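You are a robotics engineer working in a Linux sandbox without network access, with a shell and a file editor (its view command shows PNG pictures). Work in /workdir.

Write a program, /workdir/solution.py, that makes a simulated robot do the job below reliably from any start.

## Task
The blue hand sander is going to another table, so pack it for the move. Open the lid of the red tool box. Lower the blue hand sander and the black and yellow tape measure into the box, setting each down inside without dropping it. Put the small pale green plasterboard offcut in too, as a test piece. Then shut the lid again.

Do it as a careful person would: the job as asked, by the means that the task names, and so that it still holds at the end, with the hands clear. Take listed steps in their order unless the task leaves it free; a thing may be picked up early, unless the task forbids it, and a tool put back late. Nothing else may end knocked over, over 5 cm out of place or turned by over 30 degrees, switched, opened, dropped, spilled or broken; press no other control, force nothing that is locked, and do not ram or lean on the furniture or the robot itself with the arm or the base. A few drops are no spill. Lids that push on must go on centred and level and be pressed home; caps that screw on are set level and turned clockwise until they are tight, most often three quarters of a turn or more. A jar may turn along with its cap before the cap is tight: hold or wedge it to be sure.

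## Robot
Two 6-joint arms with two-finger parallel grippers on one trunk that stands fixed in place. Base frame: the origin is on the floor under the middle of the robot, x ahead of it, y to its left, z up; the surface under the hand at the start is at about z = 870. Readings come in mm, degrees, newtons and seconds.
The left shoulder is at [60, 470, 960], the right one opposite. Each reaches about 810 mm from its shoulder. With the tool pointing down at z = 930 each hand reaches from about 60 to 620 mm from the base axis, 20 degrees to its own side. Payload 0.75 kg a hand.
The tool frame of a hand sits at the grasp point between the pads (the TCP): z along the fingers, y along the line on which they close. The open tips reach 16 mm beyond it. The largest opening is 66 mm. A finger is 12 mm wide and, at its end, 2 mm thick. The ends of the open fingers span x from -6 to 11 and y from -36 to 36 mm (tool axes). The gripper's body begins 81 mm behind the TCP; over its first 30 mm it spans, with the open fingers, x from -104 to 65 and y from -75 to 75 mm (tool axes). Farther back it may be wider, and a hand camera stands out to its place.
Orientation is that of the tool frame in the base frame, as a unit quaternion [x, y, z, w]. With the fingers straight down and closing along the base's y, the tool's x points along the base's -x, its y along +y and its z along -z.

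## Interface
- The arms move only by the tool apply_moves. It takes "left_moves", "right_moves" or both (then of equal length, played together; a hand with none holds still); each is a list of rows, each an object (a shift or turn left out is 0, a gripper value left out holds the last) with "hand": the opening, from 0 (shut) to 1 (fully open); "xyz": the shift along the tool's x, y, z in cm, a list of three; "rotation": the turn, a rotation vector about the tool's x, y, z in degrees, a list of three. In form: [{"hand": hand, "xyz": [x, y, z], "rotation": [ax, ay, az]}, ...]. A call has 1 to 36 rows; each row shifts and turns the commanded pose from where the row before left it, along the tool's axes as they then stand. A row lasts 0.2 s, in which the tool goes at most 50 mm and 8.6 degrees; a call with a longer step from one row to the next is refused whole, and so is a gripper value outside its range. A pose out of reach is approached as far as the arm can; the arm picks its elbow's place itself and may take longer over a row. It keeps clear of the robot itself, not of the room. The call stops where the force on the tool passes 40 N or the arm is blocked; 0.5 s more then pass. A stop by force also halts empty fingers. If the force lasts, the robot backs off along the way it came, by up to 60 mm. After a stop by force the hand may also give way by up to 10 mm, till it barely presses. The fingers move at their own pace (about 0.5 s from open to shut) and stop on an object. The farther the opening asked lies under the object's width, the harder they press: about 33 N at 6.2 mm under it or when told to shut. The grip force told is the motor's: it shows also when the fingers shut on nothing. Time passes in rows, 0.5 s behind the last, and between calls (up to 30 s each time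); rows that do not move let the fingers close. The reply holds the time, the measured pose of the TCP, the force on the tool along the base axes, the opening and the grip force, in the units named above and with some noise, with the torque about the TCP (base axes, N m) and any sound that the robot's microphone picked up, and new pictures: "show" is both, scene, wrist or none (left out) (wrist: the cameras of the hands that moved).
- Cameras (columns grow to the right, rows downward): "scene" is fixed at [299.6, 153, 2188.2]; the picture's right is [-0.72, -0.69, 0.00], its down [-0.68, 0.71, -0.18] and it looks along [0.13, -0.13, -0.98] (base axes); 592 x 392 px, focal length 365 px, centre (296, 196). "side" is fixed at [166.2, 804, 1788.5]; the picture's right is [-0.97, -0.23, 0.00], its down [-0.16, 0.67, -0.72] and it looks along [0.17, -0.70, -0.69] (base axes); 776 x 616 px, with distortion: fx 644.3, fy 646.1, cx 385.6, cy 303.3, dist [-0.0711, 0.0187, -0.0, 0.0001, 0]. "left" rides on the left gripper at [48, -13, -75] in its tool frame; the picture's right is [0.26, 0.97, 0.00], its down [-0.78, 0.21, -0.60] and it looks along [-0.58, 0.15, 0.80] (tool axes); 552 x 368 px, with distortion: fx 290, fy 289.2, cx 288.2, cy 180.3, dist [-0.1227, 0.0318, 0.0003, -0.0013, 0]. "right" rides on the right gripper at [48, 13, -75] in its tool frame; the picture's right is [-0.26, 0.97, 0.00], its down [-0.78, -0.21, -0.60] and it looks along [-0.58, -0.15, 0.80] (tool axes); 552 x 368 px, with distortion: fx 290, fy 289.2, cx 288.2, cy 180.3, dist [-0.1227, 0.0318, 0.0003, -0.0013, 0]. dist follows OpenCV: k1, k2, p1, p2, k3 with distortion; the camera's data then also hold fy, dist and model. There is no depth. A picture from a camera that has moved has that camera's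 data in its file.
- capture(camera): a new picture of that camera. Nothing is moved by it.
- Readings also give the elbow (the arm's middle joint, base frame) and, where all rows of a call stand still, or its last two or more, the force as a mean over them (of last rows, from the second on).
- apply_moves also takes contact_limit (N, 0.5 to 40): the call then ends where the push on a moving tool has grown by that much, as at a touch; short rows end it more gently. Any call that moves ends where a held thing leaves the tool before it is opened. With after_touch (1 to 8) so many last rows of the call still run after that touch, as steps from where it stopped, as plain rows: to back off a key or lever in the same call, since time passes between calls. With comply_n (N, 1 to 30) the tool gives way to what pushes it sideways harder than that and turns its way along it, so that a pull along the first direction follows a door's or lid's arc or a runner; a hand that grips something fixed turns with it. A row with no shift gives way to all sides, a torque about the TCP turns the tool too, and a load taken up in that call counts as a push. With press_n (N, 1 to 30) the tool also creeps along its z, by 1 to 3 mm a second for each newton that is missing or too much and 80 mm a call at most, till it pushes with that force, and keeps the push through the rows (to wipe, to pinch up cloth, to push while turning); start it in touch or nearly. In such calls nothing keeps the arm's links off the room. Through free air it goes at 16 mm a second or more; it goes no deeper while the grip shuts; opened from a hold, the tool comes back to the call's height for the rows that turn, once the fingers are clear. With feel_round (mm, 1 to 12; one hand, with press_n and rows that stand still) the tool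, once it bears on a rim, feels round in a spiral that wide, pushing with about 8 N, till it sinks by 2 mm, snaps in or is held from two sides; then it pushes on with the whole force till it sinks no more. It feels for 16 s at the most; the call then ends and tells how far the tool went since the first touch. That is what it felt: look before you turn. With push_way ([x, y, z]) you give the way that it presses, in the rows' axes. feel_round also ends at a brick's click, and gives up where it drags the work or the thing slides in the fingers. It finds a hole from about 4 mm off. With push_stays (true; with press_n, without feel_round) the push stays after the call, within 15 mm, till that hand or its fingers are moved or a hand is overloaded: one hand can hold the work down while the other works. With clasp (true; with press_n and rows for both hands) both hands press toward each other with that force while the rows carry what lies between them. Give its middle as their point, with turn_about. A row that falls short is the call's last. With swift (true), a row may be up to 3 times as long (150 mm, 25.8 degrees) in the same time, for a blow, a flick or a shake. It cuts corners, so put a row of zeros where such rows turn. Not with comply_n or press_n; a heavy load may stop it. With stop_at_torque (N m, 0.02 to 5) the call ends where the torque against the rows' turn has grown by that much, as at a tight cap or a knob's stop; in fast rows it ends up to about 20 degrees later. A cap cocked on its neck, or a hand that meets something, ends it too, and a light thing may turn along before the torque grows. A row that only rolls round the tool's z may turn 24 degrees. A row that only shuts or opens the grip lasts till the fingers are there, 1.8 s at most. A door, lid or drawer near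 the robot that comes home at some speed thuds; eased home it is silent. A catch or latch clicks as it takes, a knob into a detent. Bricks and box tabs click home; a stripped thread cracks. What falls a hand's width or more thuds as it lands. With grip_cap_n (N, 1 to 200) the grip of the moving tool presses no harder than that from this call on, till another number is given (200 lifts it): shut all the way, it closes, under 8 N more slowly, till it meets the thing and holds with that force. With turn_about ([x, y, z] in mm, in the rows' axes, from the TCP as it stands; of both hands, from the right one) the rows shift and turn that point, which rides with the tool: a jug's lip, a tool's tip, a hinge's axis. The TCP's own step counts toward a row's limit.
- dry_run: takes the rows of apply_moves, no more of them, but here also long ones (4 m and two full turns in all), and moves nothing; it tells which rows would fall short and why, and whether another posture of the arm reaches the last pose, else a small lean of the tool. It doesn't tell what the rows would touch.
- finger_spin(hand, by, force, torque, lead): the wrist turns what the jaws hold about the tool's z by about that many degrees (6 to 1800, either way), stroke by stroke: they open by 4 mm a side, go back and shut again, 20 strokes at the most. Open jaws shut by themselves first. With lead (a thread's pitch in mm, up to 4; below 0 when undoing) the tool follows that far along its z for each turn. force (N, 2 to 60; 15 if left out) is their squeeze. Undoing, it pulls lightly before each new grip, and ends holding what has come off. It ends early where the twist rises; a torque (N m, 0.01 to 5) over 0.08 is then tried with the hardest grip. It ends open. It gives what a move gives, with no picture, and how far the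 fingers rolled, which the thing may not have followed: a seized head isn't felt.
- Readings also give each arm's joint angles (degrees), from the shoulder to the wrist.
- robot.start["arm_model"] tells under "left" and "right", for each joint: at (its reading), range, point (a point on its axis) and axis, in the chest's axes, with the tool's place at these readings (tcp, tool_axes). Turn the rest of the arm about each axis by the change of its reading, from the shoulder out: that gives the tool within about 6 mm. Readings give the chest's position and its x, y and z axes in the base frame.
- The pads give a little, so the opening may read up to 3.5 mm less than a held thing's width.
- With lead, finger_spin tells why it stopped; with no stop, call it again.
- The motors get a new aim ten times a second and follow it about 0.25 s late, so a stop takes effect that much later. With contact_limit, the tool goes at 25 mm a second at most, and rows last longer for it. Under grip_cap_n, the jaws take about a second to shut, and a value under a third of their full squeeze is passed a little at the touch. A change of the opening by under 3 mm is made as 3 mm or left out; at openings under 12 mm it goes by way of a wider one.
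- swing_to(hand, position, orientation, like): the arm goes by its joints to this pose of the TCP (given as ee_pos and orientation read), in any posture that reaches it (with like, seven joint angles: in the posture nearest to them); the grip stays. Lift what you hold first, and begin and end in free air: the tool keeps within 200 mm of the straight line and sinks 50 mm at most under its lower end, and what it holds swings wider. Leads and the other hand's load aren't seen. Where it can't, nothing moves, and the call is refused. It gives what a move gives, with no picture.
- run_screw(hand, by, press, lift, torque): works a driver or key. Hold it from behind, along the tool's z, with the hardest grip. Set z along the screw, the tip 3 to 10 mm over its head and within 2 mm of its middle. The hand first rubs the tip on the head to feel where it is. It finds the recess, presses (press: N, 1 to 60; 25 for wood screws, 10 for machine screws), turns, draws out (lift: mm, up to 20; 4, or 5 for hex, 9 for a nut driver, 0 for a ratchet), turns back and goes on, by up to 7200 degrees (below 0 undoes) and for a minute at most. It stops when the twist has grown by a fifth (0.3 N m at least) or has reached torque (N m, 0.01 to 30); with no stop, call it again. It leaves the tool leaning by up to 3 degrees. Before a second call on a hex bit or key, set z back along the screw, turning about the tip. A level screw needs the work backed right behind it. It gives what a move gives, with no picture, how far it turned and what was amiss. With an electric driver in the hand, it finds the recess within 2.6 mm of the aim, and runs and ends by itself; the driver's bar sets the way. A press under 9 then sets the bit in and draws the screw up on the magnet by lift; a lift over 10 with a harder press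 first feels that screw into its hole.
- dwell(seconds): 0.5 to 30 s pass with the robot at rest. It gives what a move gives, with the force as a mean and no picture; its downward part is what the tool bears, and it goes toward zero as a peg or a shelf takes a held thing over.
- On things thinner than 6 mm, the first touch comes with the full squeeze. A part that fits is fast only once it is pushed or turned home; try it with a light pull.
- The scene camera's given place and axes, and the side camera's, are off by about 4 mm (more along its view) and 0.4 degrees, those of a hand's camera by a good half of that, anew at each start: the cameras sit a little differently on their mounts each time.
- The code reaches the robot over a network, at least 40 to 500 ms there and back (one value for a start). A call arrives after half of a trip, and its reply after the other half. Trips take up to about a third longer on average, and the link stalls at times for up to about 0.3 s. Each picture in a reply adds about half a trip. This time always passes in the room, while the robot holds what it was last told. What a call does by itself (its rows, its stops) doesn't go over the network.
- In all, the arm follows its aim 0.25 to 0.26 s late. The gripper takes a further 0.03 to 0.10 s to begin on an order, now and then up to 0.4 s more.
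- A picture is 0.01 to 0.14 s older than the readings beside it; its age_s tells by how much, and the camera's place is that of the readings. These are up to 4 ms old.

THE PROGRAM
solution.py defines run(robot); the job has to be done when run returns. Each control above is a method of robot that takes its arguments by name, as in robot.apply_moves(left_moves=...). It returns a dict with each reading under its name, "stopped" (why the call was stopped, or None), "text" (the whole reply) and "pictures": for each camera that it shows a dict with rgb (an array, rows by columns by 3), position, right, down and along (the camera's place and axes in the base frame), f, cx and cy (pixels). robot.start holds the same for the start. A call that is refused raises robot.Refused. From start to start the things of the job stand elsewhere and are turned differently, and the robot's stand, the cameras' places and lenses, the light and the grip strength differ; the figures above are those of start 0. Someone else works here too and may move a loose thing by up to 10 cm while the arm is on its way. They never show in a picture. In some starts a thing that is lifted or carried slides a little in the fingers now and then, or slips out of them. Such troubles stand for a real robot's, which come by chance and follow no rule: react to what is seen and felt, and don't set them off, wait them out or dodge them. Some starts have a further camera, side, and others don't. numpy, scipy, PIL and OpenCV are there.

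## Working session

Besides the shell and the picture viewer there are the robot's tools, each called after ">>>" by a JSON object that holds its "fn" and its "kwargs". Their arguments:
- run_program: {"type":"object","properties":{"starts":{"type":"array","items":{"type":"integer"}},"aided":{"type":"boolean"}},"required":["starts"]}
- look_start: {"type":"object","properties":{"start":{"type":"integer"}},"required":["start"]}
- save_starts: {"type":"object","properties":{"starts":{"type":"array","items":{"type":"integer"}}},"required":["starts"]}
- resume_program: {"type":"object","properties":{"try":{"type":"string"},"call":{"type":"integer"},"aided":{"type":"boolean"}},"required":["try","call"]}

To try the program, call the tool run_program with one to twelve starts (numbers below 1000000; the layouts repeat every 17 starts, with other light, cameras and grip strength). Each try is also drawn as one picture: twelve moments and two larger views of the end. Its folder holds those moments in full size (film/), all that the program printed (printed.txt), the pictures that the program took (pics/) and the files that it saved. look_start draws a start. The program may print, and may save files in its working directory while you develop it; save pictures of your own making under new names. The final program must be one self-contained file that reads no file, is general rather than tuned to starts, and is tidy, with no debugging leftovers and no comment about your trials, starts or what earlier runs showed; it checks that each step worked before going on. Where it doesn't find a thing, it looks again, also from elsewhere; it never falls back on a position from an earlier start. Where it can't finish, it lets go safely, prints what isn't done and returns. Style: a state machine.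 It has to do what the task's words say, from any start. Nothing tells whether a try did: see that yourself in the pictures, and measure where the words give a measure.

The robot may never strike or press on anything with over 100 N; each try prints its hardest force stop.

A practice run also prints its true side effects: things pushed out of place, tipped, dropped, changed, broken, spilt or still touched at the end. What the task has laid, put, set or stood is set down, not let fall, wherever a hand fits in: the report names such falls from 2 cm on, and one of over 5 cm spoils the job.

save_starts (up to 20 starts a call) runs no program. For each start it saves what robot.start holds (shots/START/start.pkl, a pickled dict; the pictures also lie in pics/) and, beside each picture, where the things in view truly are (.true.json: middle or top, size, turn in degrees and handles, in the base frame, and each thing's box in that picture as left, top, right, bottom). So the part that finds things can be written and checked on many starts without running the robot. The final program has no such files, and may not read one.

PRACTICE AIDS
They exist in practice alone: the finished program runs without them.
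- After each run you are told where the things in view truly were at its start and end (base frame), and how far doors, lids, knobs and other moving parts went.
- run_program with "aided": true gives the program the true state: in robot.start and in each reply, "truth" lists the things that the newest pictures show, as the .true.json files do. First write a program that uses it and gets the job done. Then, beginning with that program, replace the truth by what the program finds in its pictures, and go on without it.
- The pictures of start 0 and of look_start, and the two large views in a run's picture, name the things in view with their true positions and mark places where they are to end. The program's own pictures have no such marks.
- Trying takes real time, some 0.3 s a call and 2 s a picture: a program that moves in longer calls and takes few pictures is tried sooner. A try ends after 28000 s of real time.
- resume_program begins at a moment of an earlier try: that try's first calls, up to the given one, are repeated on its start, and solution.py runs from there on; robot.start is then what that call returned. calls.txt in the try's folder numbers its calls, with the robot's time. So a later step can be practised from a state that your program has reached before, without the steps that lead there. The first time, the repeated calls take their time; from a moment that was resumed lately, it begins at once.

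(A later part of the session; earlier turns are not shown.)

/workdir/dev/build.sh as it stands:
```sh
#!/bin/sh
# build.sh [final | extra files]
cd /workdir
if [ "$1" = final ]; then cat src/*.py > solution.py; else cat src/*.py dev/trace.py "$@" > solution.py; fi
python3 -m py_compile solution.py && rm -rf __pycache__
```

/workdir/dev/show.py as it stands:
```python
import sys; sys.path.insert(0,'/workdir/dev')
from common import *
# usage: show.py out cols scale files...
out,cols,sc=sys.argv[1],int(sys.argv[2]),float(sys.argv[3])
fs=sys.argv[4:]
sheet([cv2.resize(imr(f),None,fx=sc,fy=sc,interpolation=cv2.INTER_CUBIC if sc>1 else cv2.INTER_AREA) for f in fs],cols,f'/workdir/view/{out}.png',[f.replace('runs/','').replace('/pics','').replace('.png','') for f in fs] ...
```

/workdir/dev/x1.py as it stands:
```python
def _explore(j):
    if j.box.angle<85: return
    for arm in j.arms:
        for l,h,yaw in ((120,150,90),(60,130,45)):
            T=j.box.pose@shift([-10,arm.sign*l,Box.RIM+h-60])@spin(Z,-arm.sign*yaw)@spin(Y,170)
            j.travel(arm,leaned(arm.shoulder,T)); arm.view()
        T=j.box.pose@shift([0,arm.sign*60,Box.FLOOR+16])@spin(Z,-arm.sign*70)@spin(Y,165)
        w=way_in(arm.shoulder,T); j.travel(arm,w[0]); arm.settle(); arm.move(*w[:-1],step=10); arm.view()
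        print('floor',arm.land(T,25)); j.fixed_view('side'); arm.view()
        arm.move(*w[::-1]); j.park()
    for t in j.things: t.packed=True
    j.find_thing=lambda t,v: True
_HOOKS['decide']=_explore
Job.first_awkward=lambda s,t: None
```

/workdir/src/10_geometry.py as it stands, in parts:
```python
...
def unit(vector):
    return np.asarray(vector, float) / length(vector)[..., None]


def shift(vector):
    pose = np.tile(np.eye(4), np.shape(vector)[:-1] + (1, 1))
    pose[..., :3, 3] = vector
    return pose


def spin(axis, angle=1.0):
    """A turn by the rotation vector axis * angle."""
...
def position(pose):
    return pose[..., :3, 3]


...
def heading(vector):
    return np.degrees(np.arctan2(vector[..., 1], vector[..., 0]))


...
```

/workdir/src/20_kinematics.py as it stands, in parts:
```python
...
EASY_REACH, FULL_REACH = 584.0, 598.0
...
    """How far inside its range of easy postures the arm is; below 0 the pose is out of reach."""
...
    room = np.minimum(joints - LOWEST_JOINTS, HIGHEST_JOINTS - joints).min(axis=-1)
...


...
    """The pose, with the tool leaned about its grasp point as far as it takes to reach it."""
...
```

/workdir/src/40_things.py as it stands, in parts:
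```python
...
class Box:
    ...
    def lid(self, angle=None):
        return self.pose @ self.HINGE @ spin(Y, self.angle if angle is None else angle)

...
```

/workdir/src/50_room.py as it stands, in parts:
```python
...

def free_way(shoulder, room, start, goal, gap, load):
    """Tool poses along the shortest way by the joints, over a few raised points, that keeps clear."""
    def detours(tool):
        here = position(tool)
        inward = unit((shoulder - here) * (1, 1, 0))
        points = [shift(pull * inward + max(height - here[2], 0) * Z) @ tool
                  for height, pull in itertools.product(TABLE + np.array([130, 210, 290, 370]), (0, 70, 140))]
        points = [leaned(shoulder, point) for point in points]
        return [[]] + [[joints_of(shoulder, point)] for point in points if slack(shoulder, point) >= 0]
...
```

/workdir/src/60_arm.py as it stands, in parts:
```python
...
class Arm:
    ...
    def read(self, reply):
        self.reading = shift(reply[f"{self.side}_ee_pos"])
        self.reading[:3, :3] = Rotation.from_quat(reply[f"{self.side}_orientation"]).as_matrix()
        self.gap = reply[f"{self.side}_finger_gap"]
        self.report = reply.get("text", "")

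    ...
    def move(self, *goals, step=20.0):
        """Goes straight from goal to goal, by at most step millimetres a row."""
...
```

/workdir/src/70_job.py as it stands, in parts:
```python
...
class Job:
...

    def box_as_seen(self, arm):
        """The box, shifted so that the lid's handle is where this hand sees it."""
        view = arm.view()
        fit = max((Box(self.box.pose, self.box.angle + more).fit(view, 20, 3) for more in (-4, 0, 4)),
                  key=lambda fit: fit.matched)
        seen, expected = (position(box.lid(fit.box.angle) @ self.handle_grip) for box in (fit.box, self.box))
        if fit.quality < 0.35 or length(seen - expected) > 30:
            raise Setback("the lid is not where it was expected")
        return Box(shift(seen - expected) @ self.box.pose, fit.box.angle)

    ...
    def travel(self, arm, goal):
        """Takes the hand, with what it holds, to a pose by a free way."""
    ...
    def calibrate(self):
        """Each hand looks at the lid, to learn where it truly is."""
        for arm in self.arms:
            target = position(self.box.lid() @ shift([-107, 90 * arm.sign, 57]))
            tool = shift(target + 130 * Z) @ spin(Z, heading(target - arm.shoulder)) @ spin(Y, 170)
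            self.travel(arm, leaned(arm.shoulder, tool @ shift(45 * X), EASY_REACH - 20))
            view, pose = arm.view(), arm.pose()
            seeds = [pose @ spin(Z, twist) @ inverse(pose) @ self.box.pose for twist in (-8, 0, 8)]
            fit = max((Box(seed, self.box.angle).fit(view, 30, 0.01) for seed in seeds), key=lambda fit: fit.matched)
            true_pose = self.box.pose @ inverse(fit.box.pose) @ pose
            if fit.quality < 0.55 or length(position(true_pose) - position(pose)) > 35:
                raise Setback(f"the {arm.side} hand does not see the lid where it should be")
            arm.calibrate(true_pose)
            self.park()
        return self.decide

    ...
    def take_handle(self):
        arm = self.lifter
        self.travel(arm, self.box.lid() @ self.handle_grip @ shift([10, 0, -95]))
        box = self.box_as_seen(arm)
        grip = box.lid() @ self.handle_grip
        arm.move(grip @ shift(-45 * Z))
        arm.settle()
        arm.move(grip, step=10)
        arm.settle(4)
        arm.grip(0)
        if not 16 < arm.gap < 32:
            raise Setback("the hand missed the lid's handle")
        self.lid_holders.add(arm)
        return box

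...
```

View /workdir/view/b.png

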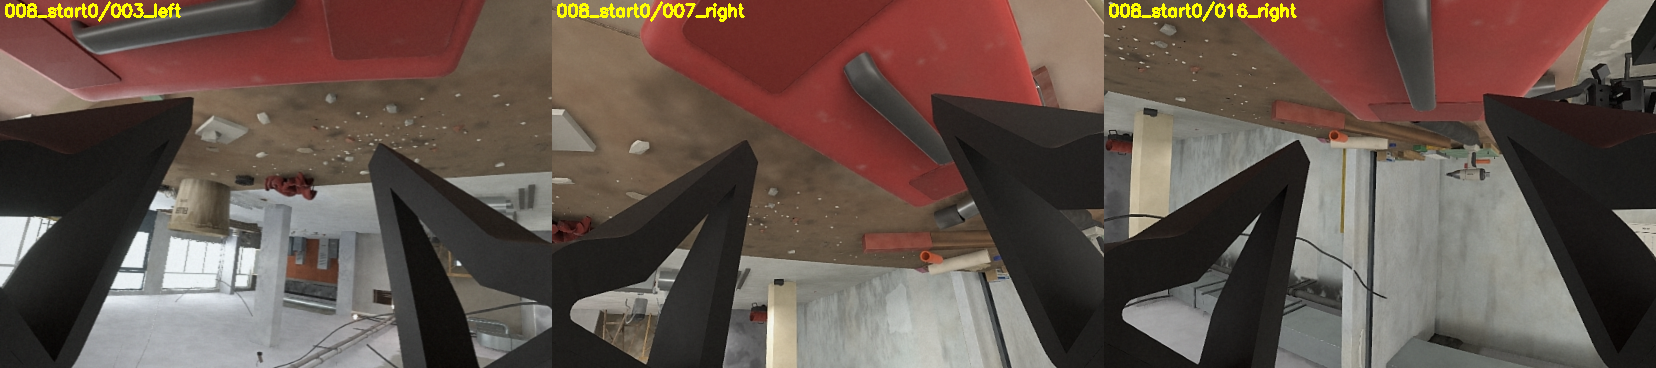

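```bash
cd /workdir; python3 - <<'E'
s=open('/workdir/src/50_room.py').read()
s=s.replace('''def free_way(''','''def overview(shoulder, point, distance):
    """The steepest pose within easy reach from which the hand's camera faces a point."""
    seen_at = np.array([48, 0, -75]) + distance * unit([-0.47, 0, 0.88])
    tools = (shift(point) @ spin(Z, heading(point - shoulder)) @ spin(Y, 180 - np.arange(0, 60, 2))) @ shift(-seen_at)
    return tools[np.argmax(np.minimum(slack(shoulder, tools), 12))]


def free_way(''')
open('/workdir/src/50_room.py','w').write(s)
s=open('/workdir/src/70_job.py').read()
s=s.replace('''            target = position(self.box.lid() @ shift([-107, 90 * arm.sign, 57]))
            tool = shift(target + 130 * Z) @ spin(Z, heading(target - arm.shoulder)) @ spin(Y, 170)
            self.travel(arm, leaned(arm.shoulder, tool @ shift(45 * X), EASY_REACH - 20))
            view, pose = arm.view(), arm.pose()
''','''            view, pose = self.view_of_lid(arm), arm.pose()
''')
s=s.replace('''    def box_as_seen(self, arm):
        """The box, shifted so that the lid's handle is where this hand sees it."""
        view = arm.view()
''','''    def view_of_lid(self, arm):
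        self.travel(arm, overview(arm.shoulder, position(self.box.lid() @ shift([-107, 95 * arm.sign, 57])), 285))
        return arm.view()

    def box_as_seen(self, arm):
        """The box, shifted so that the lid's handle is where this hand sees it."""
        view = self.view_of_lid(arm)
''')
s=s.replace('''        self.travel(arm, self.box.lid() @ self.handle_grip @ shift([10, 0, -95]))
        box = self.box_as_seen(arm)
        grip = box.lid() @ self.handle_grip
        arm.move(grip @ shift(-45 * Z))
''','''        box = self.box_as_seen(arm)
        grip = box.lid() @ self.handle_grip
        self.travel(arm, grip @ shift(-70 * Z))
        arm.move(grip @ shift(-40 * Z))
''')
open('/workdir/src/70_job.py','w').write(s)
E
dev/build.sh dev/x1.py
```

```text
(no output)
```

>>> {"fn": "run_program", "kwargs": {"starts": [0], "aided": true}}

```text
start 0: the program ran to its end; ended at 194 s after 99 calls; force stops 0; side effects: tool box lid is still touched; picture: runs/009_start0/film.png
truly, at the start (base frame, mm): fitter's tool box lid middle [464.0, -23.0, 1037.0], turned to -0.0 degrees (shut 0.0, open 105.0); hand sander middle [462.0, 330.0, 911.0], turned -107.0 degrees; fitter's tool box middle [465.0, -23.0, 931.0], turned -109.0 degrees; tape measure middle [443.0, -432.0, 903.0], turned -113.0 degrees; plasterboard offcut middle [655.0, -442.0, 880.0], turned -29.0 degrees; steel pipe middle [577.0, 522.0, 902.0], turned -90.0 degrees
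truly, at the end (base frame, mm): fitter's tool box lid middle [484.0, -23.0, 1068.0], turned to 18.0 degrees (shut 0.0, open 105.0); hand sander middle [462.0, 330.0, 911.0], turned -107.0 degrees; fitter's tool box middle [467.0, -19.0, 931.0], turned -106.0 degrees; tape measure middle [443.0, -432.0, 903.0], turned -113.0 degrees; plasterboard offcut middle [655.0, -442.0, 880.0], turned -29.0 degrees; plaster crumb middle [720.0, 333.0, 878.0], turned 10.0 degrees; steel pipe middle [577.0, 522.0, 902.0], turned -90.0 degrees; plaster crumb middle [859.0, -100.0, 879.0], turned -40.0 degrees
truly, parts that move: fitter's tool box lid turns from 0 (shut) to 105 (open) degrees: -0 at the start, -0 to 105 on the way, 18 at the end
-3.1] r0.5 lag-3.0 g66.0 F[13  1  9]
== take_open_lid #77
   #78 t151 l grip<take_open_lid n2 p[ 302.  469. 1158.] e[ 1.9 -0.4  0.3] r0.3 lag0.3 g49.9 F[4 1 1]
   #79 t159 l travel<take_open_lid n36 p[ 600.  194. 1187.] e[ 9.8 51.9 23.7] r9.9 lag23.3 g49.9 F[-8  4  1]
   #80 t160 l travel<take_open_lid n3 p[ 590.  143. 1161.] e[ 0.1  0.6 -2.2] r0.9 lag-2.2 g49.9 F[-13   8  -2]
   #81 t162 l take_open_lid n3 p[ 634.  124. 1159.] e[-4.3 -3.  -4.3] r0.5 lag-4.4 g49.9 F[-15   8  -2]
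   #82 t162 l settle<take_open_lid n1 p[ 639.  127. 1163.] e[ 0.9  0.5 -0. ] r0.5 lag-3.9 g49.9 F[-16   9  -1]
   #83 t164 l take_open_lid n5 p[ 687.  111. 1163.] e[ 1.  -0.5 -0.7] r0.2 lag-4.6 g49.9 F[-16   8   1]
   #84 t168 l grip<turn_by_side_wall n2 p[ 689.  113. 1162.] e[ 3.4  1.3 -1.2] r0.4 lag-5.0 g5.1 F[-11   8   2]
   #85 t172 l turn_by_side_wall<take_open_lid n19 p[ 533.  160. 1135.] e[ 7.  -2.7 -1.3] r0.9 lag-5.2 g4.8 F[11 -8  4]
   #86 t174 l grip<turn_by_side_wall n2 p[ 532.  162. 1132.] e[ 6.2 -1.5 -4.1] r0.5 lag-8.0 g49.7 F[ 7 -5  0]
   #87 t179 l take_open_lid n20 p[ 475.  182. 1056.] e[6.2 0.5 2.9] r0.8 lag-1.0 g49.9 F[ 4 -3  4]
   #88 t180 l settle<take_open_lid n1 p[ 471.  184. 1053.] e[ 2.3  1.9 -0.2] r0.3 lag-1.5 g49.7 F[ 4 -2  4]
== ease_shut #88
   #89 t183 r travel<view_of_lid n15 p[ 354. -219. 1220.] e[-4.6 -5.  -1.4] r0.8 lag-1.3 g66.0 F[-12 -10 -15]
  #90 seen ('[461. -24. 869.] -17.9', np.float64(21.1)) q0.74 m148 x[-1.8 -1.4 -1.9 -0.3 -2.2  2.  -3.9]
   #91 t186 r travel<take_handle n10 p[ 470. -117. 1154.] e[-2.9 -0.5  1.9] r0.9 lag1.8 g66.0 F[1 1 6]
   #92 t187 r take_handle<ease_shut n2 p[ 478.  -94. 1129.] e[-1.1 -0.5 -3.8] r1.2 lag-3.8 g66.0 F[-19 -11  -9]
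   #93 t188 r settle<take_handle n1 p[ 481.  -92. 1131.] e[ 2.2  1.4 -1.8] r0.6 lag-5.3 g66.0 F[2 1 4]
   #94 t189 r settle<take_handle n1 p[ 480.  -92. 1131.] e[ 1.1  1.8 -1.6] r0.1 lag-6.7 g66.0 F[6 5 4]
   #95 t190 r settle<take_handle n1 p[ 478.  -92. 1130.] e[-0.7  1.6 -2.4] r0.7 lag-8.9 g66.0 F[ 0  1 -1]
   #96 t191 r settle<take_handle n1 p[ 479.  -94. 1131.] e[ 0.3  0.2 -2.1] r0.6 lag-10.6 g66.0 F[11  7  6]
   #97 t192 r take_handle<ease_shut n4 p[ 484.  -70. 1111.] e[-2.3 -5.8  3.8] r0.6 lag-4.8 g66.0 F[-19 -14  -9]
   #98 t193 r settle<take_handle n1 p[ 486.  -64. 1109.] e[-0.2 -0.2  1.4] r0.3 lag-3.8 g66.0 F[-18 -12  -8]
   #99 t194 r grip<take_handle n2 p[ 485.  -61. 1114.] e[-0.7  3.   6.7] r0.9 lag1.4 g0.0 F[-1 -1  4]
ease_shut: the hand missed the lid's handle
== recover #99
EXIT
```

```bash
cd /workdir; head -102 runs/009_start0/printed.txt | cut -c1-150 | tail -96; python3 dev/show.py b 4 0.8 runs/009_start0/fit*.png $(ls runs/009_start0/pics/*{left,right}.png | sort | tail -9 | head -8)
```

```text
   #2 t5 l travel<view_of_lid n17 p[ 392.  159. 1187.] e[-0.7  0.7 -1.6] r0.9 lag-1.6 g66.0 F[-12  12 -13]
  calibrated left [ -2.4 -13.    6.7] [0.  0.  0.  1.9 0.8 1.8] q0.72 m144 x[12.3 -7.6  4.7 -4.2  2.8  8.3  0. ]
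   #4 t9 l travel<park n18 p[ 306.  468. 1155.] e[ 5.8 -1.5 -3.3] r0.5 lag-3.4 g66.0 F[12  0  8]
   #5 t13 r travel<view_of_lid n17 p[ 340. -207. 1201.] e[-2.6 -1.8 -1.3] r0.8 lag-1.3 g66.0 F[-11 -11 -16]
  calibrated right [-11.2  -1.9  -2.2] [ 0.   0.  -0.  -1.6 -2.2 -0.7] q0.81 m175 x[ 3.8 -8.7 -4.5  0.9  3.9 -7.8  0. ]
   #7 t18 r travel<park n17 p[ 306. -468. 1154.] e[ 5.6  2.  -4.7] r0.5 lag-4.6 g66.0 F[13  1  9]
== decide #7
== raise_lid #7
   #8 t19 l grip<raise_lid n2 p[ 303.  469. 1154.] e[ 2.8 -0.8 -4.1] r0.7 lag-4.2 g49.9 F[9 1 6]
   #9 t27 l travel<raise_lid n36 p[ 394.  395. 1094.] e[  8.6 190.1  62.5] r48.2 lag60.6 g49.9 F[ 0 -1  6]
   #10 t31 l travel<raise_lid n17 p[ 384.  207. 1032.] e[-1.9  2.2  0.4] r0.6 lag0.4 g49.9 F[-9  8  2]
   #11 t35 r travel<view_of_lid n16 p[ 340. -206. 1202.] e[-1.5 -1.4 -0.8] r0.9 lag-0.7 g66.0 F[-13 -11 -15]
  #12 seen ('[467. -29. 872.] -18.7', np.float64(-0.4)) q0.81 m178 x[-1.9  1.3  1.9  0.4  1.2 -0.1  2.9]
   #13 t39 r travel<take_handle n12 p[ 431. -101. 1106.] e[  2.8   2.9 -13.6] r2.1 lag-13.5 g66.0 F[13 11  6]
   #14 t40 r take_handle<raise_lid n2 p[ 440.  -88. 1096.] e[-0.7 -4.4 -4.7] r1.3 lag-4.7 g66.0 F[-13 -10  -5]
   #15 t41 r settle<take_handle n1 p[ 441.  -83. 1100.] e[ 0.4  0.3 -0.6] r0.3 lag-4.8 g66.0 F[-13 -11  -4]
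   #16 t42 r take_handle<raise_lid n4 p[ 454.  -58. 1075.] e[-2.6 -0.6 -1.2] r0.3 lag-5.4 g66.0 F[-13 -13  -5]
   #17 t44 r grip<take_handle n2 p[ 454.  -55. 1074.] e[-3.3  2.  -2.4] r0.5 lag-6.6 g22.0 F[-12  -8  -1]
   #18 t49 r turn_by_handle<raise_lid n22 p[ 490.  -64. 1104.] e[-2.3  5.2 -5.4] r0.8 lag-9.6 g22.0 F[-25 -15 -13]
== prop_lid #18
   #19 t50 l prop_lid n2 p[ 406.  200. 1028.] e[-2.5  2.9 -1. ] r0.7 lag-1.0 g49.9 F[-8  7  3]
   #20 t51 l settle<prop_lid n1 p[ 409.  196. 1029.] e[ 0.9 -0.9  0.4] r0.4 lag-0.5 g49.9 F[-8  7  1]
   #21 t53 l prop_lid n7 p[ 466.  177. 1029.] e[ 1.1 -1.1  0.2] r0.2 lag-0.7 g49.9 F[-10   7   3]
   #22 t54 l prop_lid n4 p[ 469.  175. 1035.] e[  3.5  -3.1 -16. ] r1.8 lag-16.8 g49.9 F[  0  -1 -11]
   #23 t55 l settle<prop_lid n1 p[ 466.  176. 1053.] e[ 0.9 -2.6  2.1] r0.5 lag-13.2 g49.9 F[ 4 -6 -8]
   #24 t57 r grip<leave_handle n2 p[ 490.  -64. 1105.] e[-1.6  5.1 -5.1] r0.7 lag-9.3 g66.0 F[-3 -1 -1]
   #25 t59 r leave_handle<prop_lid n4 p[ 484. -112. 1140.] e[  6.    9.1 -15.1] r1.0 lag-19.2 g66.0 F[19 12  7]
   #26 t64 r travel<leave_handle n24 p[ 307. -466. 1156.] e[ 7.1  4.1 -2.5] r0.8 lag-2.4 g66.0 F[14  2  9]
  #27 box True [470. -26. 870.] -18.0 18.9 q0.81 m99 x[ 4.9  2.9 -0.   0.   0.   0.7 -1.2]
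== swing_open #27
   #28 t68 l swing_open n12 p[ 530.  158. 1154.] e[-2.9 -2.2  9.8] r1.1 lag-5.5 g49.9 F[-12   9  -5]
   #29 t69 l settle<swing_open n1 p[ 532.  158. 1153.] e[-0.6 -1.9  9. ] r1.2 lag2.5 g49.9 F[-3  0  4]
   #30 t70 l settle<swing_open n1 p[ 533.  160. 1146.] e[ 0.7 -0.2  1.5] r0.2 lag3.1 g50.2 F[-1  0  3]
   #31 t74 l grip<turn_by_side_wall n2 p[ 535.  162. 1142.] e[ 2.4  1.6 -2.2] r1.1 lag-0.6 g5.1 F[-2  1  2]
   #32 t78 l turn_by_side_wall<swing_open n17 p[ 676.  119. 1162.] e[ 3.9  4.2 -9.4] r1.4 lag-7.8 g5.1 F[-16   9   0]
   #33 t80 l grip<turn_by_side_wall n2 p[ 676.  116. 1163.] e[ 3.9  1.9 -8.6] r1.0 lag-7.0 g49.9 F[-7  2  0]
   #34 t82 l leave_lid<swing_open n8 p[ 601.  137. 1148.] e[  9.7  -3.4 -23. ] r2.3 lag-21.4 g49.9 F[ 16 -10  -1]
   #35 t84 l grip<swing_open n2 p[ 601.  138. 1147.] e[  9.3  -3.  -23.9] r2.5 lag-22.3 g66.0 F[11 -8 -3]
== survey #35
   #36 t92 l travel<park n36 p[ 353.  494. 1147.] e[ 52.7  24.3 -11.2] r19.9 lag-12.5 g66.0 F[12 -1  7]
   #37 t93 l travel<park n5 p[ 305.  468. 1157.] e[ 5.1 -2.  -1.2] r0.3 lag-1.2 g66.0 F[13 -1  8]
  #38 box True [470. -25. 870.] -17.9 104.9 q0.70 m98 x[ 0.5  0.9 -0.1  0.  -0.   0.1 -0.1]
   hand sander True [462. 323. 870.] -106.4 False
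   tape measure True [ 444. -441.  870.] 67.8 False
   plasterboard offcut True [ 659. -450.  870.] -26.5 False
== decide #38
   #39 t98 l travel<_explore n20 p[ 498.   95. 1081.] e[-0.1  2.1 -2.3] r1.3 lag-2.4 g66.0 F[-20  14 -11]
   #41 t101 l travel<_explore n8 p[ 480.   36. 1059.] e[ 0.9  0.9 -3.6] r0.9 lag-3.7 g66.0 F[-19  19 -11]
   #43 t103 l travel<_explore n5 p[ 489.   32. 1048.] e[-0.2  0.2 -2.5] r1.0 lag-2.7 g66.0 F[0 1 3]
   #44 t104 l settle<_explore n1 p[ 489.   32. 1050.] e[ 0.4 -0.5 -1.3] r0.5 lag-3.8 g66.0 F[-22  18 -11]
   #45 t107 l _explore n13 p[491.  32. 934.] e[ 2.3 -0.7  3.3] r0.8 lag0.9 g66.0 F[ 4 -4  6]
   #47 t108 l land<_explore n2 p[490.  33. 915.] e[ 1.   0.5 -1.3] r0.2 lag-3.7 g66.0 F[-22  19  -3]
   #48 t109 l land<_explore n1 p[490.  32. 913.] e[ 1.6  0.2 -0.1] r0.3 lag-2.5 g66.0 F[ 6 -6  6]
   #49 t110 l land<_explore n1 p[491.  32. 911.] e[ 1.9 -0.1  0.7] r0.4 lag-1.7 g66.0 F[ 5 -5  5]
   #50 t111 l land<_explore n1 p[491.  32. 910.] e[ 2.4 -0.5  3.3] r0.6 lag0.9 g66.0 F[ 5 -3  7]
floor 19.306094804153986
   #53 t114 l _explore n8 p[ 491.   31. 1024.] e[  2.6  -1.1 -26.9] r2.6 lag-29.4 g66.0 F[ 4 -4 -6]
   #54 t119 l travel<park n21 p[ 306.  468. 1158.] e[ 5.4 -1.8  0.1] r0.7 lag0.1 g66.0 F[11 -1  8]
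   #55 t123 r travel<_explore n17 p[ 422. -139. 1081.] e[-1.7 -3.4 -1.6] r1.3 lag-1.5 g66.0 F[-18 -15 -11]
   #57 t126 r travel<_explore n8 p[ 440.  -81. 1060.] e[-1.9 -2.  -2.6] r0.7 lag-2.6 g66.0 F[-15 -16  -7]
   #59 t128 r travel<_explore n5 p[ 451.  -81. 1050.] e[-1.   0.8 -1. ] r0.8 lag-1.1 g66.0 F[3 4 6]
   #60 t131 r _explore n13 p[451. -83. 923.] e[-0.9 -1.3 -7.7] r1.0 lag-7.6 g66.0 F[8 8 4]
   #62 t132 r land<_explore n2 p[452. -82. 919.] e[ 0.5 -0.1  2.7] r0.4 lag2.7 g66.0 F[4 3 7]
   #63 t133 r land<_explore n1 p[452. -82. 916.] e[ 0.1 -0.5  2.8] r0.4 lag2.8 g66.0 F[4 3 7]
   #64 t134 r land<_explore n1 p[452. -83. 913.] e[ 0.  -0.7  3. ] r0.4 lag3.0 g66.0 F[3 4 7]
   #65 t135 r land<_explore n1 p[452. -83. 910.] e[ 0.4 -0.7  3.1] r0.4 lag3.1 g66.0 F[4 4 6]
   #66 t136 r land<_explore n1 p[452. -82. 907.] e[ 0.4 -0.5  2.7] r0.5 lag2.7 g66.0 F[0 1 6]
   #67 t137 r land<_explore n1 p[452. -83. 904.] e[ 0.5 -0.7  2.7] r0.5 lag2.7 g66.0 F[3 4 8]
   #68 t138 r land<_explore n1 p[452. -82. 901.] e[ 0.4 -0.6  2.9] r0.5 lag2.9 g66.0 F[3 4 7]
   #69 t138 r land<_explore n1 p[452. -83. 898.] e[ 0.3 -1.3  2.5] r0.5 lag2.5 g66.0 F[3 4 6]
   #70 t139 r land<_explore n1 p[452. -83. 894.] e[ 0.1 -1.1  2.1] r0.5 lag2.1 g66.0 F[3 4 6]
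   #71 t140 r land<_explore n1 p[452. -83. 891.] e[ 0.4 -1.1  2.4] r0.5 lag2.4 g66.0 F[2 2 6]
   #72 t141 r land<_explore n1 p[452. -83. 891.] e[ 0.6 -0.8  4.6] r0.4 lag4.6 g66.0 F[ 6  6 11]
   #73 t142 r land<_explore n1 p[453. -82. 891.] e[ 1.3 -0.1  7.7] r0.4 lag7.6 g65.8 F[ 6  6 14]
floor -0.33430422800825
   #76 t145 r _explore n9 p[ 451.  -82. 1038.] e[ -0.4   0.1 -13.3] r1.5 lag-13.1 g66.0 F[-15 -15 -12]
   #77 t150 r travel<park n20 p[ 307. -469. 1155.] e[ 6.8  0.6 -3.1] r0.5 lag-3.0 g66.0 F[13  1  9]
== take_open_lid #77
   #78 t151 l grip<take_open_lid n2 p[ 302.  469. 1158.] e[ 1.9 -0.4  0.3] r0.3 lag0.3 g49.9 F[4 1 1]
   #79 t159 l travel<take_open_lid n36 p[ 600.  194. 1187.] e[ 9.8 51.9 23.7] r9.9 lag23.3 g49.9 F[-8  4  1]
   #80 t160 l travel<take_open_lid n3 p[ 590.  143. 1161.] e[ 0.1  0.6 -2.2] r0.9 lag-2.2 g49.9 F[-13   8  -2]
   #81 t162 l take_open_lid n3 p[ 634.  124. 1159.] e[-4.3 -3.  -4.3] r0.5 lag-4.4 g49.9 F[-15   8  -2]
   #82 t162 l settle<take_open_lid n1 p[ 639.  127. 1163.] e[ 0.9  0.5 -0. ] r0.5 lag-3.9 g49.9 F[-16   9  -1]
   #83 t164 l take_open_lid n5 p[ 687.  111. 1163.] e[ 1.  -0.5 -0.7] r0.2 lag-4.6 g49.9 F[-16   8   1]
   #84 t168 l grip<turn_by_side_wall n2 p[ 689.  113. 1162.] e[ 3.4  1.3 -1.2] r0.4 lag-5.0 g5.1 F[-11   8   2]
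   #85 t172 l turn_by_side_wall<take_open_lid n19 p[ 533.  160. 1135.] e[ 7.  -2.7 -1.3] r0.9 lag-5.2 g4.8 F[11 -8  4]
   #86 t174 l grip<turn_by_side_wall n2 p[ 532.  162. 1132.] e[ 6.2 -1.5 -4.1] r0.5 lag-8.0 g49.7 F[ 7 -5  0]
   #87 t179 l take_open_lid n20 p[ 475.  182. 1056.] e[6.2 0.5 2.9] r0.8 lag-1.0 g49.9 F[ 4 -3  4]
   #88 t180 l settle<take_open_lid n1 p[ 471.  184. 1053.] e[ 2.3  1.9 -0.2] r0.3 lag-1.5 g49.7 F[ 4 -2  4]
== ease_shut #88
   #89 t183 r travel<view_of_lid n15 p[ 354. -219. 1220.] e[-4.6 -5.  -1.4] r0.8 lag-1.3 g66.0 F[-12 -10 -15]
  #90 seen ('[461. -24. 869.] -17.9', np.float64(21.1)) q0.74 m148 x[-1.8 -1.4 -1.9 -0.3 -2.2  2.  -3.9]
   #91 t186 r travel<take_handle n10 p[ 470. -117. 1154.] e[-2.9 -0.5  1.9] r0.9 lag1.8 g66.0 F[1 1 6]
   #92 t187 r take_handle<ease_shut n2 p[ 478.  -94. 1129.] e[-1.1 -0.5 -3.8] r1.2 lag-3.8 g66.0 F[-19 -11  -9]
   #93 t188 r settle<take_handle n1 p[ 481.  -92. 1131.] e[ 2.2  1.4 -1.8] r0.6 lag-5.3 g66.0 F[2 1 4]
   #94 t189 r settle<take_handle n1 p[ 480.  -92. 1131.] e[ 1.1  1.8 -1.6] r0.1 lag-6.7 g66.0 F[6 5 4]
```

View /workdir/view/b.png

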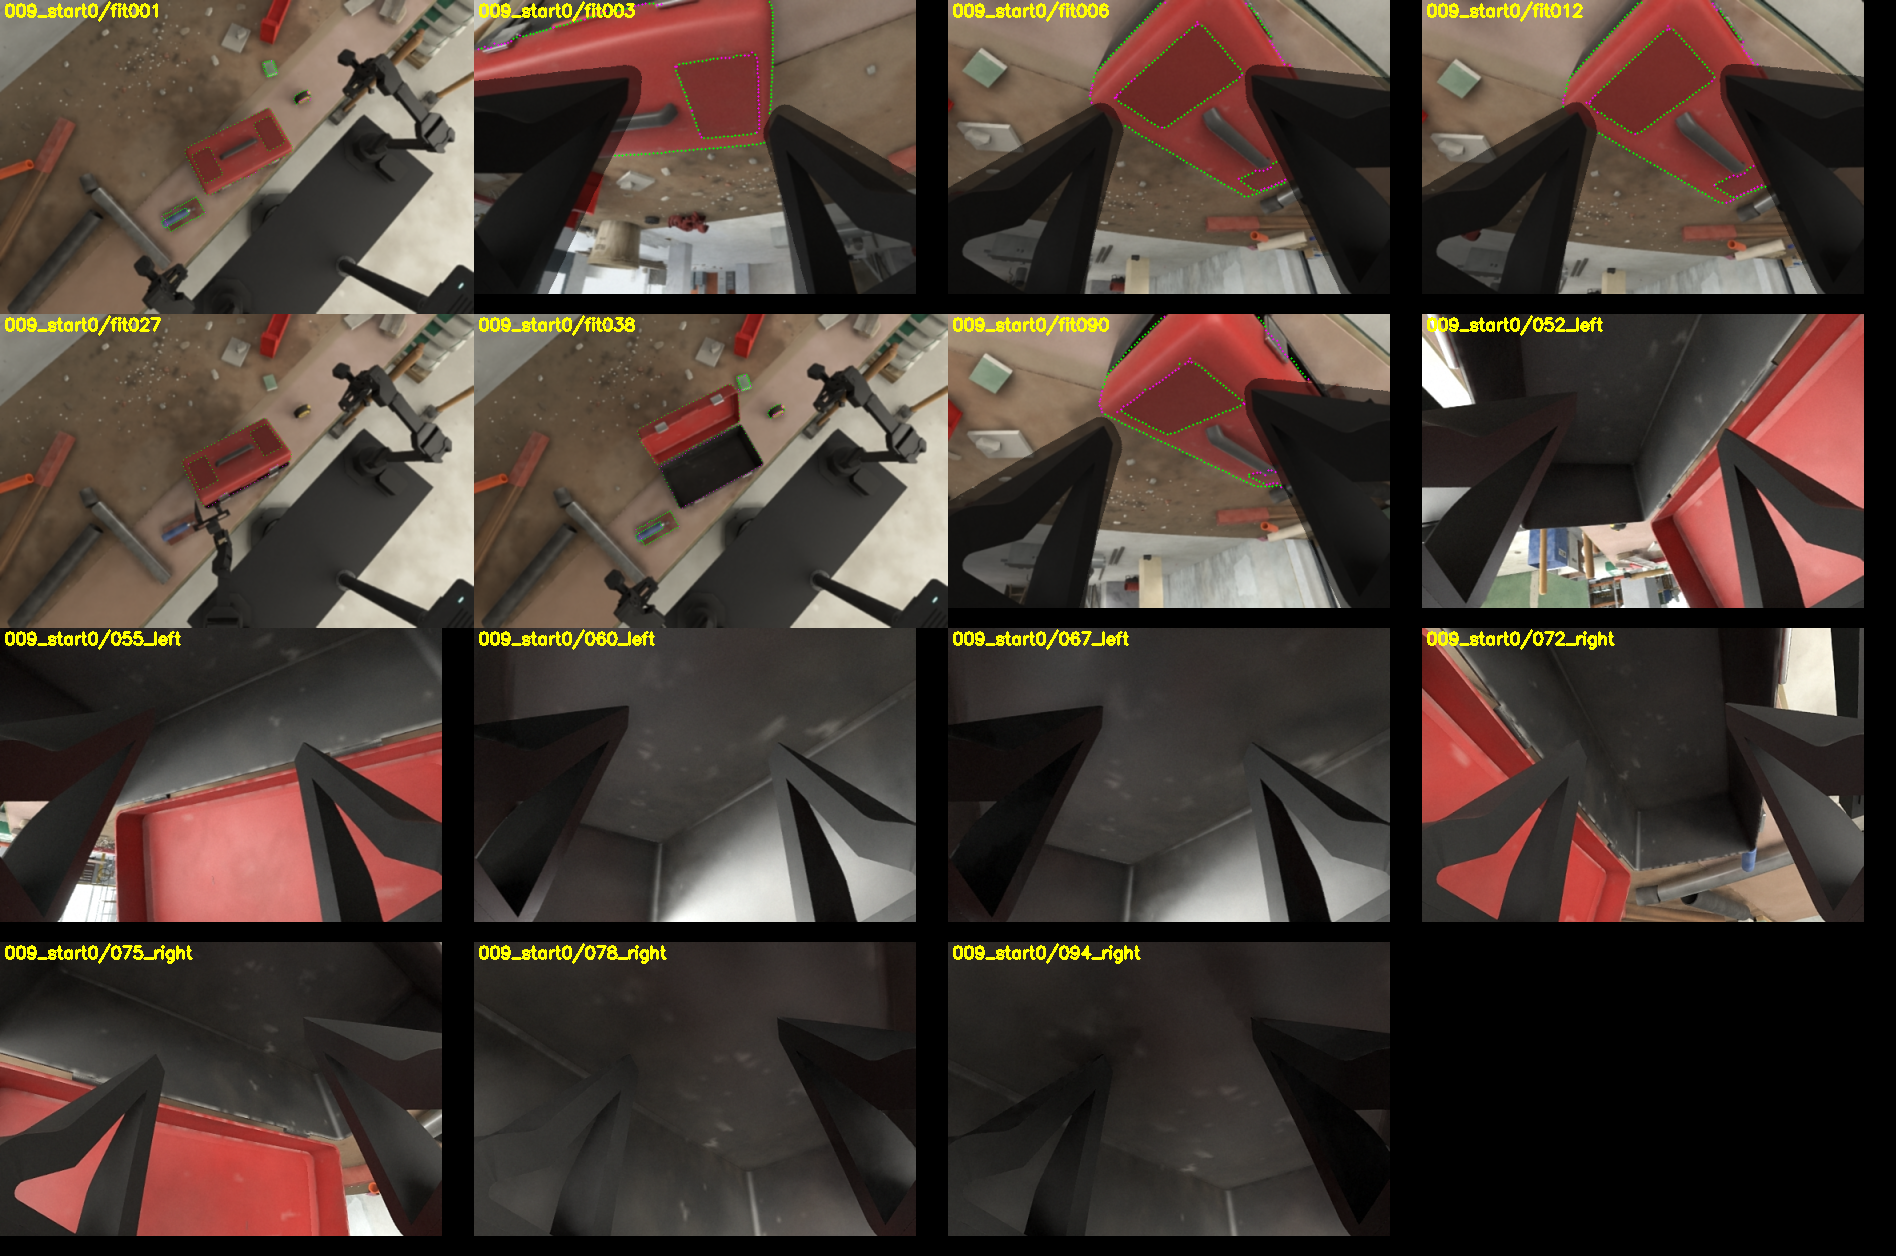

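```bash
cd /workdir && ls -la . src dev && cat dev/build.sh && cat src/00* src/10_geometry.py src/20_kinematics.py
```

```text
.:
total 104
drwxr-xr-x  9 agent agent  4096 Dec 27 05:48 .
drwxr-xr-x 22 root  root   4096 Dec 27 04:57 ..
drwxr-xr-x  2 agent agent  4096 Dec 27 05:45 dev
drwxr-xr-x  2 agent agent  4096 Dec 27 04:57 pics
drwxr-xr-x 12 agent agent  4096 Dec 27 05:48 runs
drwxr-xr-x 19 agent agent  4096 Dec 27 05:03 shots
-rw-r--r--  1 agent agent 62866 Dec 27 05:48 solution.py
drwxr-xr-x  2 agent agent  4096 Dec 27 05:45 src
drwxr-xr-x  3 agent agent  4096 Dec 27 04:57 start0
drwxr-xr-x  2 agent agent  4096 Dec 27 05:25 view

dev:
total 96
drwxr-xr-x 2 agent agent 4096 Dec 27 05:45 .
drwxr-xr-x 9 agent agent 4096 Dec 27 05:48 ..
-rw-r--r-- 1 agent agent 3337 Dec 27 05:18 base.py
-rwxr-xr-x 1 agent agent  219 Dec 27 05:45 build.sh
-rw-r--r-- 1 agent agent 2617 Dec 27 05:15 calib.py
-rw-r--r-- 1 agent agent 1298 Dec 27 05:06 common.py
-rw-r--r-- 1 agent agent 1031 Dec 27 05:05 e1.py
-rw-r--r-- 1 agent agent 1004 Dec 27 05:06 e2.py
-rw-r--r-- 1 agent agent 1938 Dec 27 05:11 e3.py
-rw-r--r-- 1 agent agent  812 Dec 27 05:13 e4.py
-rw-r--r-- 1 agent agent 1980 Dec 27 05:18 e5.py
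-rw-r--r-- 1 agent agent 3473 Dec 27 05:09 fitlid.py
-rw-r--r-- 1 agent agent 2021 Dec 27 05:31 lib.py
-rw-r--r-- 1 agent agent 1349 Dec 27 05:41 p1.py
-rw-r--r-- 1 agent agent 1031 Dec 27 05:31 s1.py
-rw-r--r-- 1 agent agent 1866 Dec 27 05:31 s2.py
-rw-r--r-- 1 agent agent 1660 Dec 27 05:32 s3.py
-rw-r--r-- 1 agent agent 2214 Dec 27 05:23 shape.py
-rw-r--r-- 1 agent agent  406 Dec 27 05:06 show.py
-rw-r--r-- 1 agent agent 1187 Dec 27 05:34 t1.py
-rw-r--r-- 1 agent agent 1501 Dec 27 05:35 t2.py
-rw-r--r-- 1 agent agent 1026 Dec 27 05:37 t3.py
-rw-r--r-- 1 agent agent 3861 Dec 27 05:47 trace.py
-rw-r--r-- 1 agent agent  715 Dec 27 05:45 x1.py

src:
total 80
drwxr-xr-x 2 agent agent  4096 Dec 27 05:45 .
drwxr-xr-x 9 agent agent  4096 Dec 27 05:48 ..
-rw-r--r-- 1 agent agent  3210 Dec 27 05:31 10_geometry.py
-rw-r--r-- 1 agent agent  2761 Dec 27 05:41 20_kinematics.py
-rw-r--r-- 1 agent agent  9318 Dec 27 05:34 30_vision.py
-rw-r--r-- 1 agent agent  6557 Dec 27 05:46 40_things.py
-rw-r--r-- 1 agent agent 10489 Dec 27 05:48 50_room.py
-rw-r--r-- 1 agent agent  4497 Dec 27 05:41 60_arm.py
-rw-r--r-- 1 agent agent 21458 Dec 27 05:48 70_job.py
#!/bin/sh
# build.sh [final | extra files]
cd /workdir
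if [ "$1" = final ]; then cat src/*.py > solution.py; else cat src/*.py dev/trace.py "$@" > solution.py; fi
python3 -m py_compile solution.py && rm -rf __pycache__
"""Pack the hand sander, the tape measure and the plasterboard offcut into the red tool box.

The right hand raises the lid by its carrying handle, the left hand takes it by a side wall and
swings it open; shutting runs the other way round. Things are found by fitting their outlines in
the fixed cameras, and again in the hand's camera just before each grasp. Lengths are in mm,
angles in degrees, and poses are 4 x 4 matrices (or stacks of them) in the base frame.
"""
import itertools
import math

import cv2
import numpy as np
from scipy.spatial.transform import Rotation

# ---------------------------------------------------------------------------- geometry

X, Y, Z = np.eye(3)
inverse = np.linalg.inv


def length(vector):
    return np.linalg.norm(vector, axis=-1)


def unit(vector):
    return np.asarray(vector, float) / length(vector)[..., None]


def shift(vector):
    pose = np.tile(np.eye(4), np.shape(vector)[:-1] + (1, 1))
    pose[..., :3, 3] = vector
    return pose


def spin(axis, angle=1.0):
    """A turn by the rotation vector axis * angle."""
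    vector = np.asarray(axis, float) * np.asarray(angle, float)[..., None]
    pose = shift(np.zeros_like(vector))
    turns = Rotation.from_rotvec(vector.reshape(-1, 3), degrees=True).as_matrix()
    pose[..., :3, :3] = turns.reshape(vector.shape + (3,))
    return pose


def position(pose):
    return pose[..., :3, 3]


def rotation(pose):
    return Rotation.from_matrix(pose[..., :3, :3]).as_rotvec(degrees=True)


def heading(vector):
    return np.degrees(np.arctan2(vector[..., 1], vector[..., 0]))


def aimed(point, z, y):
    """The tool at a point, with its fingers along z, closing as nearly along y as they can."""
    z = unit(z)
    y = unit(y - z * (y @ z))
    pose = shift(point)
    pose[:3, :3] = np.column_stack([np.cross(y, z), y, z])
    return pose


def turned(pose, turn):
    """A pose turned about its own origin, in the axes of the base."""
    return shift(position(pose)) @ turn @ shift(-position(pose)) @ pose


def placed(points, pose):
    return points @ np.swapaxes(pose[..., :3, :3], -1, -2) + pose[..., None, :3, 3]


def between(a, b, step=20.0, turn=5.0):
    """Poses on the straight way from a (left out) to b."""
    way, twist = position(b) - position(a), rotation(inverse(a) @ b)
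    count = max(1, math.ceil(max(length(way) / step, length(twist) / turn)))
    shares = np.arange(1, count + 1) / count
    return shift(way * shares[:, None]) @ a @ spin(twist, shares)


def grid(*values):
    return np.array(list(itertools.product(*values)), float)


def ring(radius, start=0, end=360, count=25):
    angles = np.radians(np.linspace(start, end, count))
    return radius * np.column_stack([np.cos(angles), np.sin(angles)])


def prism(outline, axis, *levels):
    """Points of a flat outline, repeated at the given levels along one axis."""
    return np.vstack([np.insert(outline, axis, level, axis=1) for level in levels])


def rounded_rectangle(centre, half, radius):
    corners = ((1, 1), (-1, 1), (-1, -1), (1, -1))
    return np.vstack([centre + (np.array(half) - radius) * corner + ring(radius, 90 * k, 90 * k + 90, 5)
                      for k, corner in enumerate(corners)])


# ---------------------------------------------------------------------------- the arm's build

SHOULDERS = {"left": np.array([60.0, 470, 960]), "right": np.array([60.0, -470, 960])}
UPPER_ARM, FOREARM, HAND = 305.9, 300.0, 200.0
EASY_REACH, FULL_REACH = 584.0, 598.0
LOWEST_JOINTS = np.array([-165, -85, 0, -165, 14, -160])
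HIGHEST_JOINTS = np.array([165, 75, 155, 165, 120, 160])
OPEN_GAP = 66.0


def wrist_of(tool):
    return position(tool) - HAND * tool[..., :3, 2]


def joints_of(shoulder, tool):
    """Azimuth, lean of the upper arm, bend of the elbow and the three wrist angles."""
    wrist = wrist_of(tool) - shoulder
    bend = np.arccos(np.clip((length(wrist) ** 2 - UPPER_ARM ** 2 - FOREARM ** 2) / (2 * UPPER_ARM * FOREARM), -1, 1))
    lean = (np.arctan2(length(wrist[..., :2]), wrist[..., 2])
            - np.arctan2(FOREARM * np.sin(bend), UPPER_ARM + FOREARM * np.cos(bend)))
    azimuth, lean, bend = heading(wrist), np.degrees(lean), np.degrees(bend)
    rest = spin(Y, -lean - bend) @ spin(Z, -azimuth) @ tool
    return np.stack([azimuth, lean, bend, heading(rest[..., :3, 2]),
                     np.degrees(np.arccos(np.clip(rest[..., 2, 2], -1, 1))),
                     heading(rest[..., 2, :3] * (-1, 1, 1))], axis=-1)


def elbow_of(shoulder, joints):
    return shift(shoulder) @ spin(Z, joints[..., 0]) @ spin(Y, joints[..., 1]) @ shift(UPPER_ARM * Z)


def tool_of(shoulder, joints):
    wrist = elbow_of(shoulder, joints) @ spin(Y, joints[..., 2]) @ shift(FOREARM * Z)
    return wrist @ spin(Z, joints[..., 3]) @ spin(Y, joints[..., 4]) @ spin(Z, joints[..., 5]) @ shift(HAND * Z)


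def slack(shoulder, tool):
    """How far inside its range of easy postures the arm is; below 0 the pose is out of reach."""
    joints = joints_of(shoulder, tool)
    room = np.minimum(joints - LOWEST_JOINTS, HIGHEST_JOINTS - joints).min(axis=-1)
    return np.minimum(room, EASY_REACH + 1 - length(wrist_of(tool) - shoulder))


def leaned(shoulder, tool, reach=EASY_REACH):
    """The pose, with the tool leaned about its grasp point as far as it takes to reach it."""
    back, to_shoulder = -tool[..., :3, 2], shoulder - position(tool)
    far = length(to_shoulder)
    allowed = np.arccos(np.clip((far ** 2 + HAND ** 2 - reach ** 2) / (2 * HAND * far), -1, 1))
    angle = np.arccos(np.clip(np.sum(back * to_shoulder, axis=-1) / far, -1, 1))
    return turned(tool, spin(unit(np.cross(back, to_shoulder) + 1e-9), np.degrees(np.maximum(angle - allowed, 0))))


def finger(gap, sign, depths):
    """Corners of a finger in the tool frame, at these depths behind its tip."""
    corners = np.vstack([grid((-2 - 0.1 * d, 8.4 + 0.22 * d), (0, 2 + 0.38 * d), (16 - d,)) for d in depths])
    return (corners + gap / 2 * Y) * (1, sign, 1)

cat: 'src/00*': No such file or directory
```

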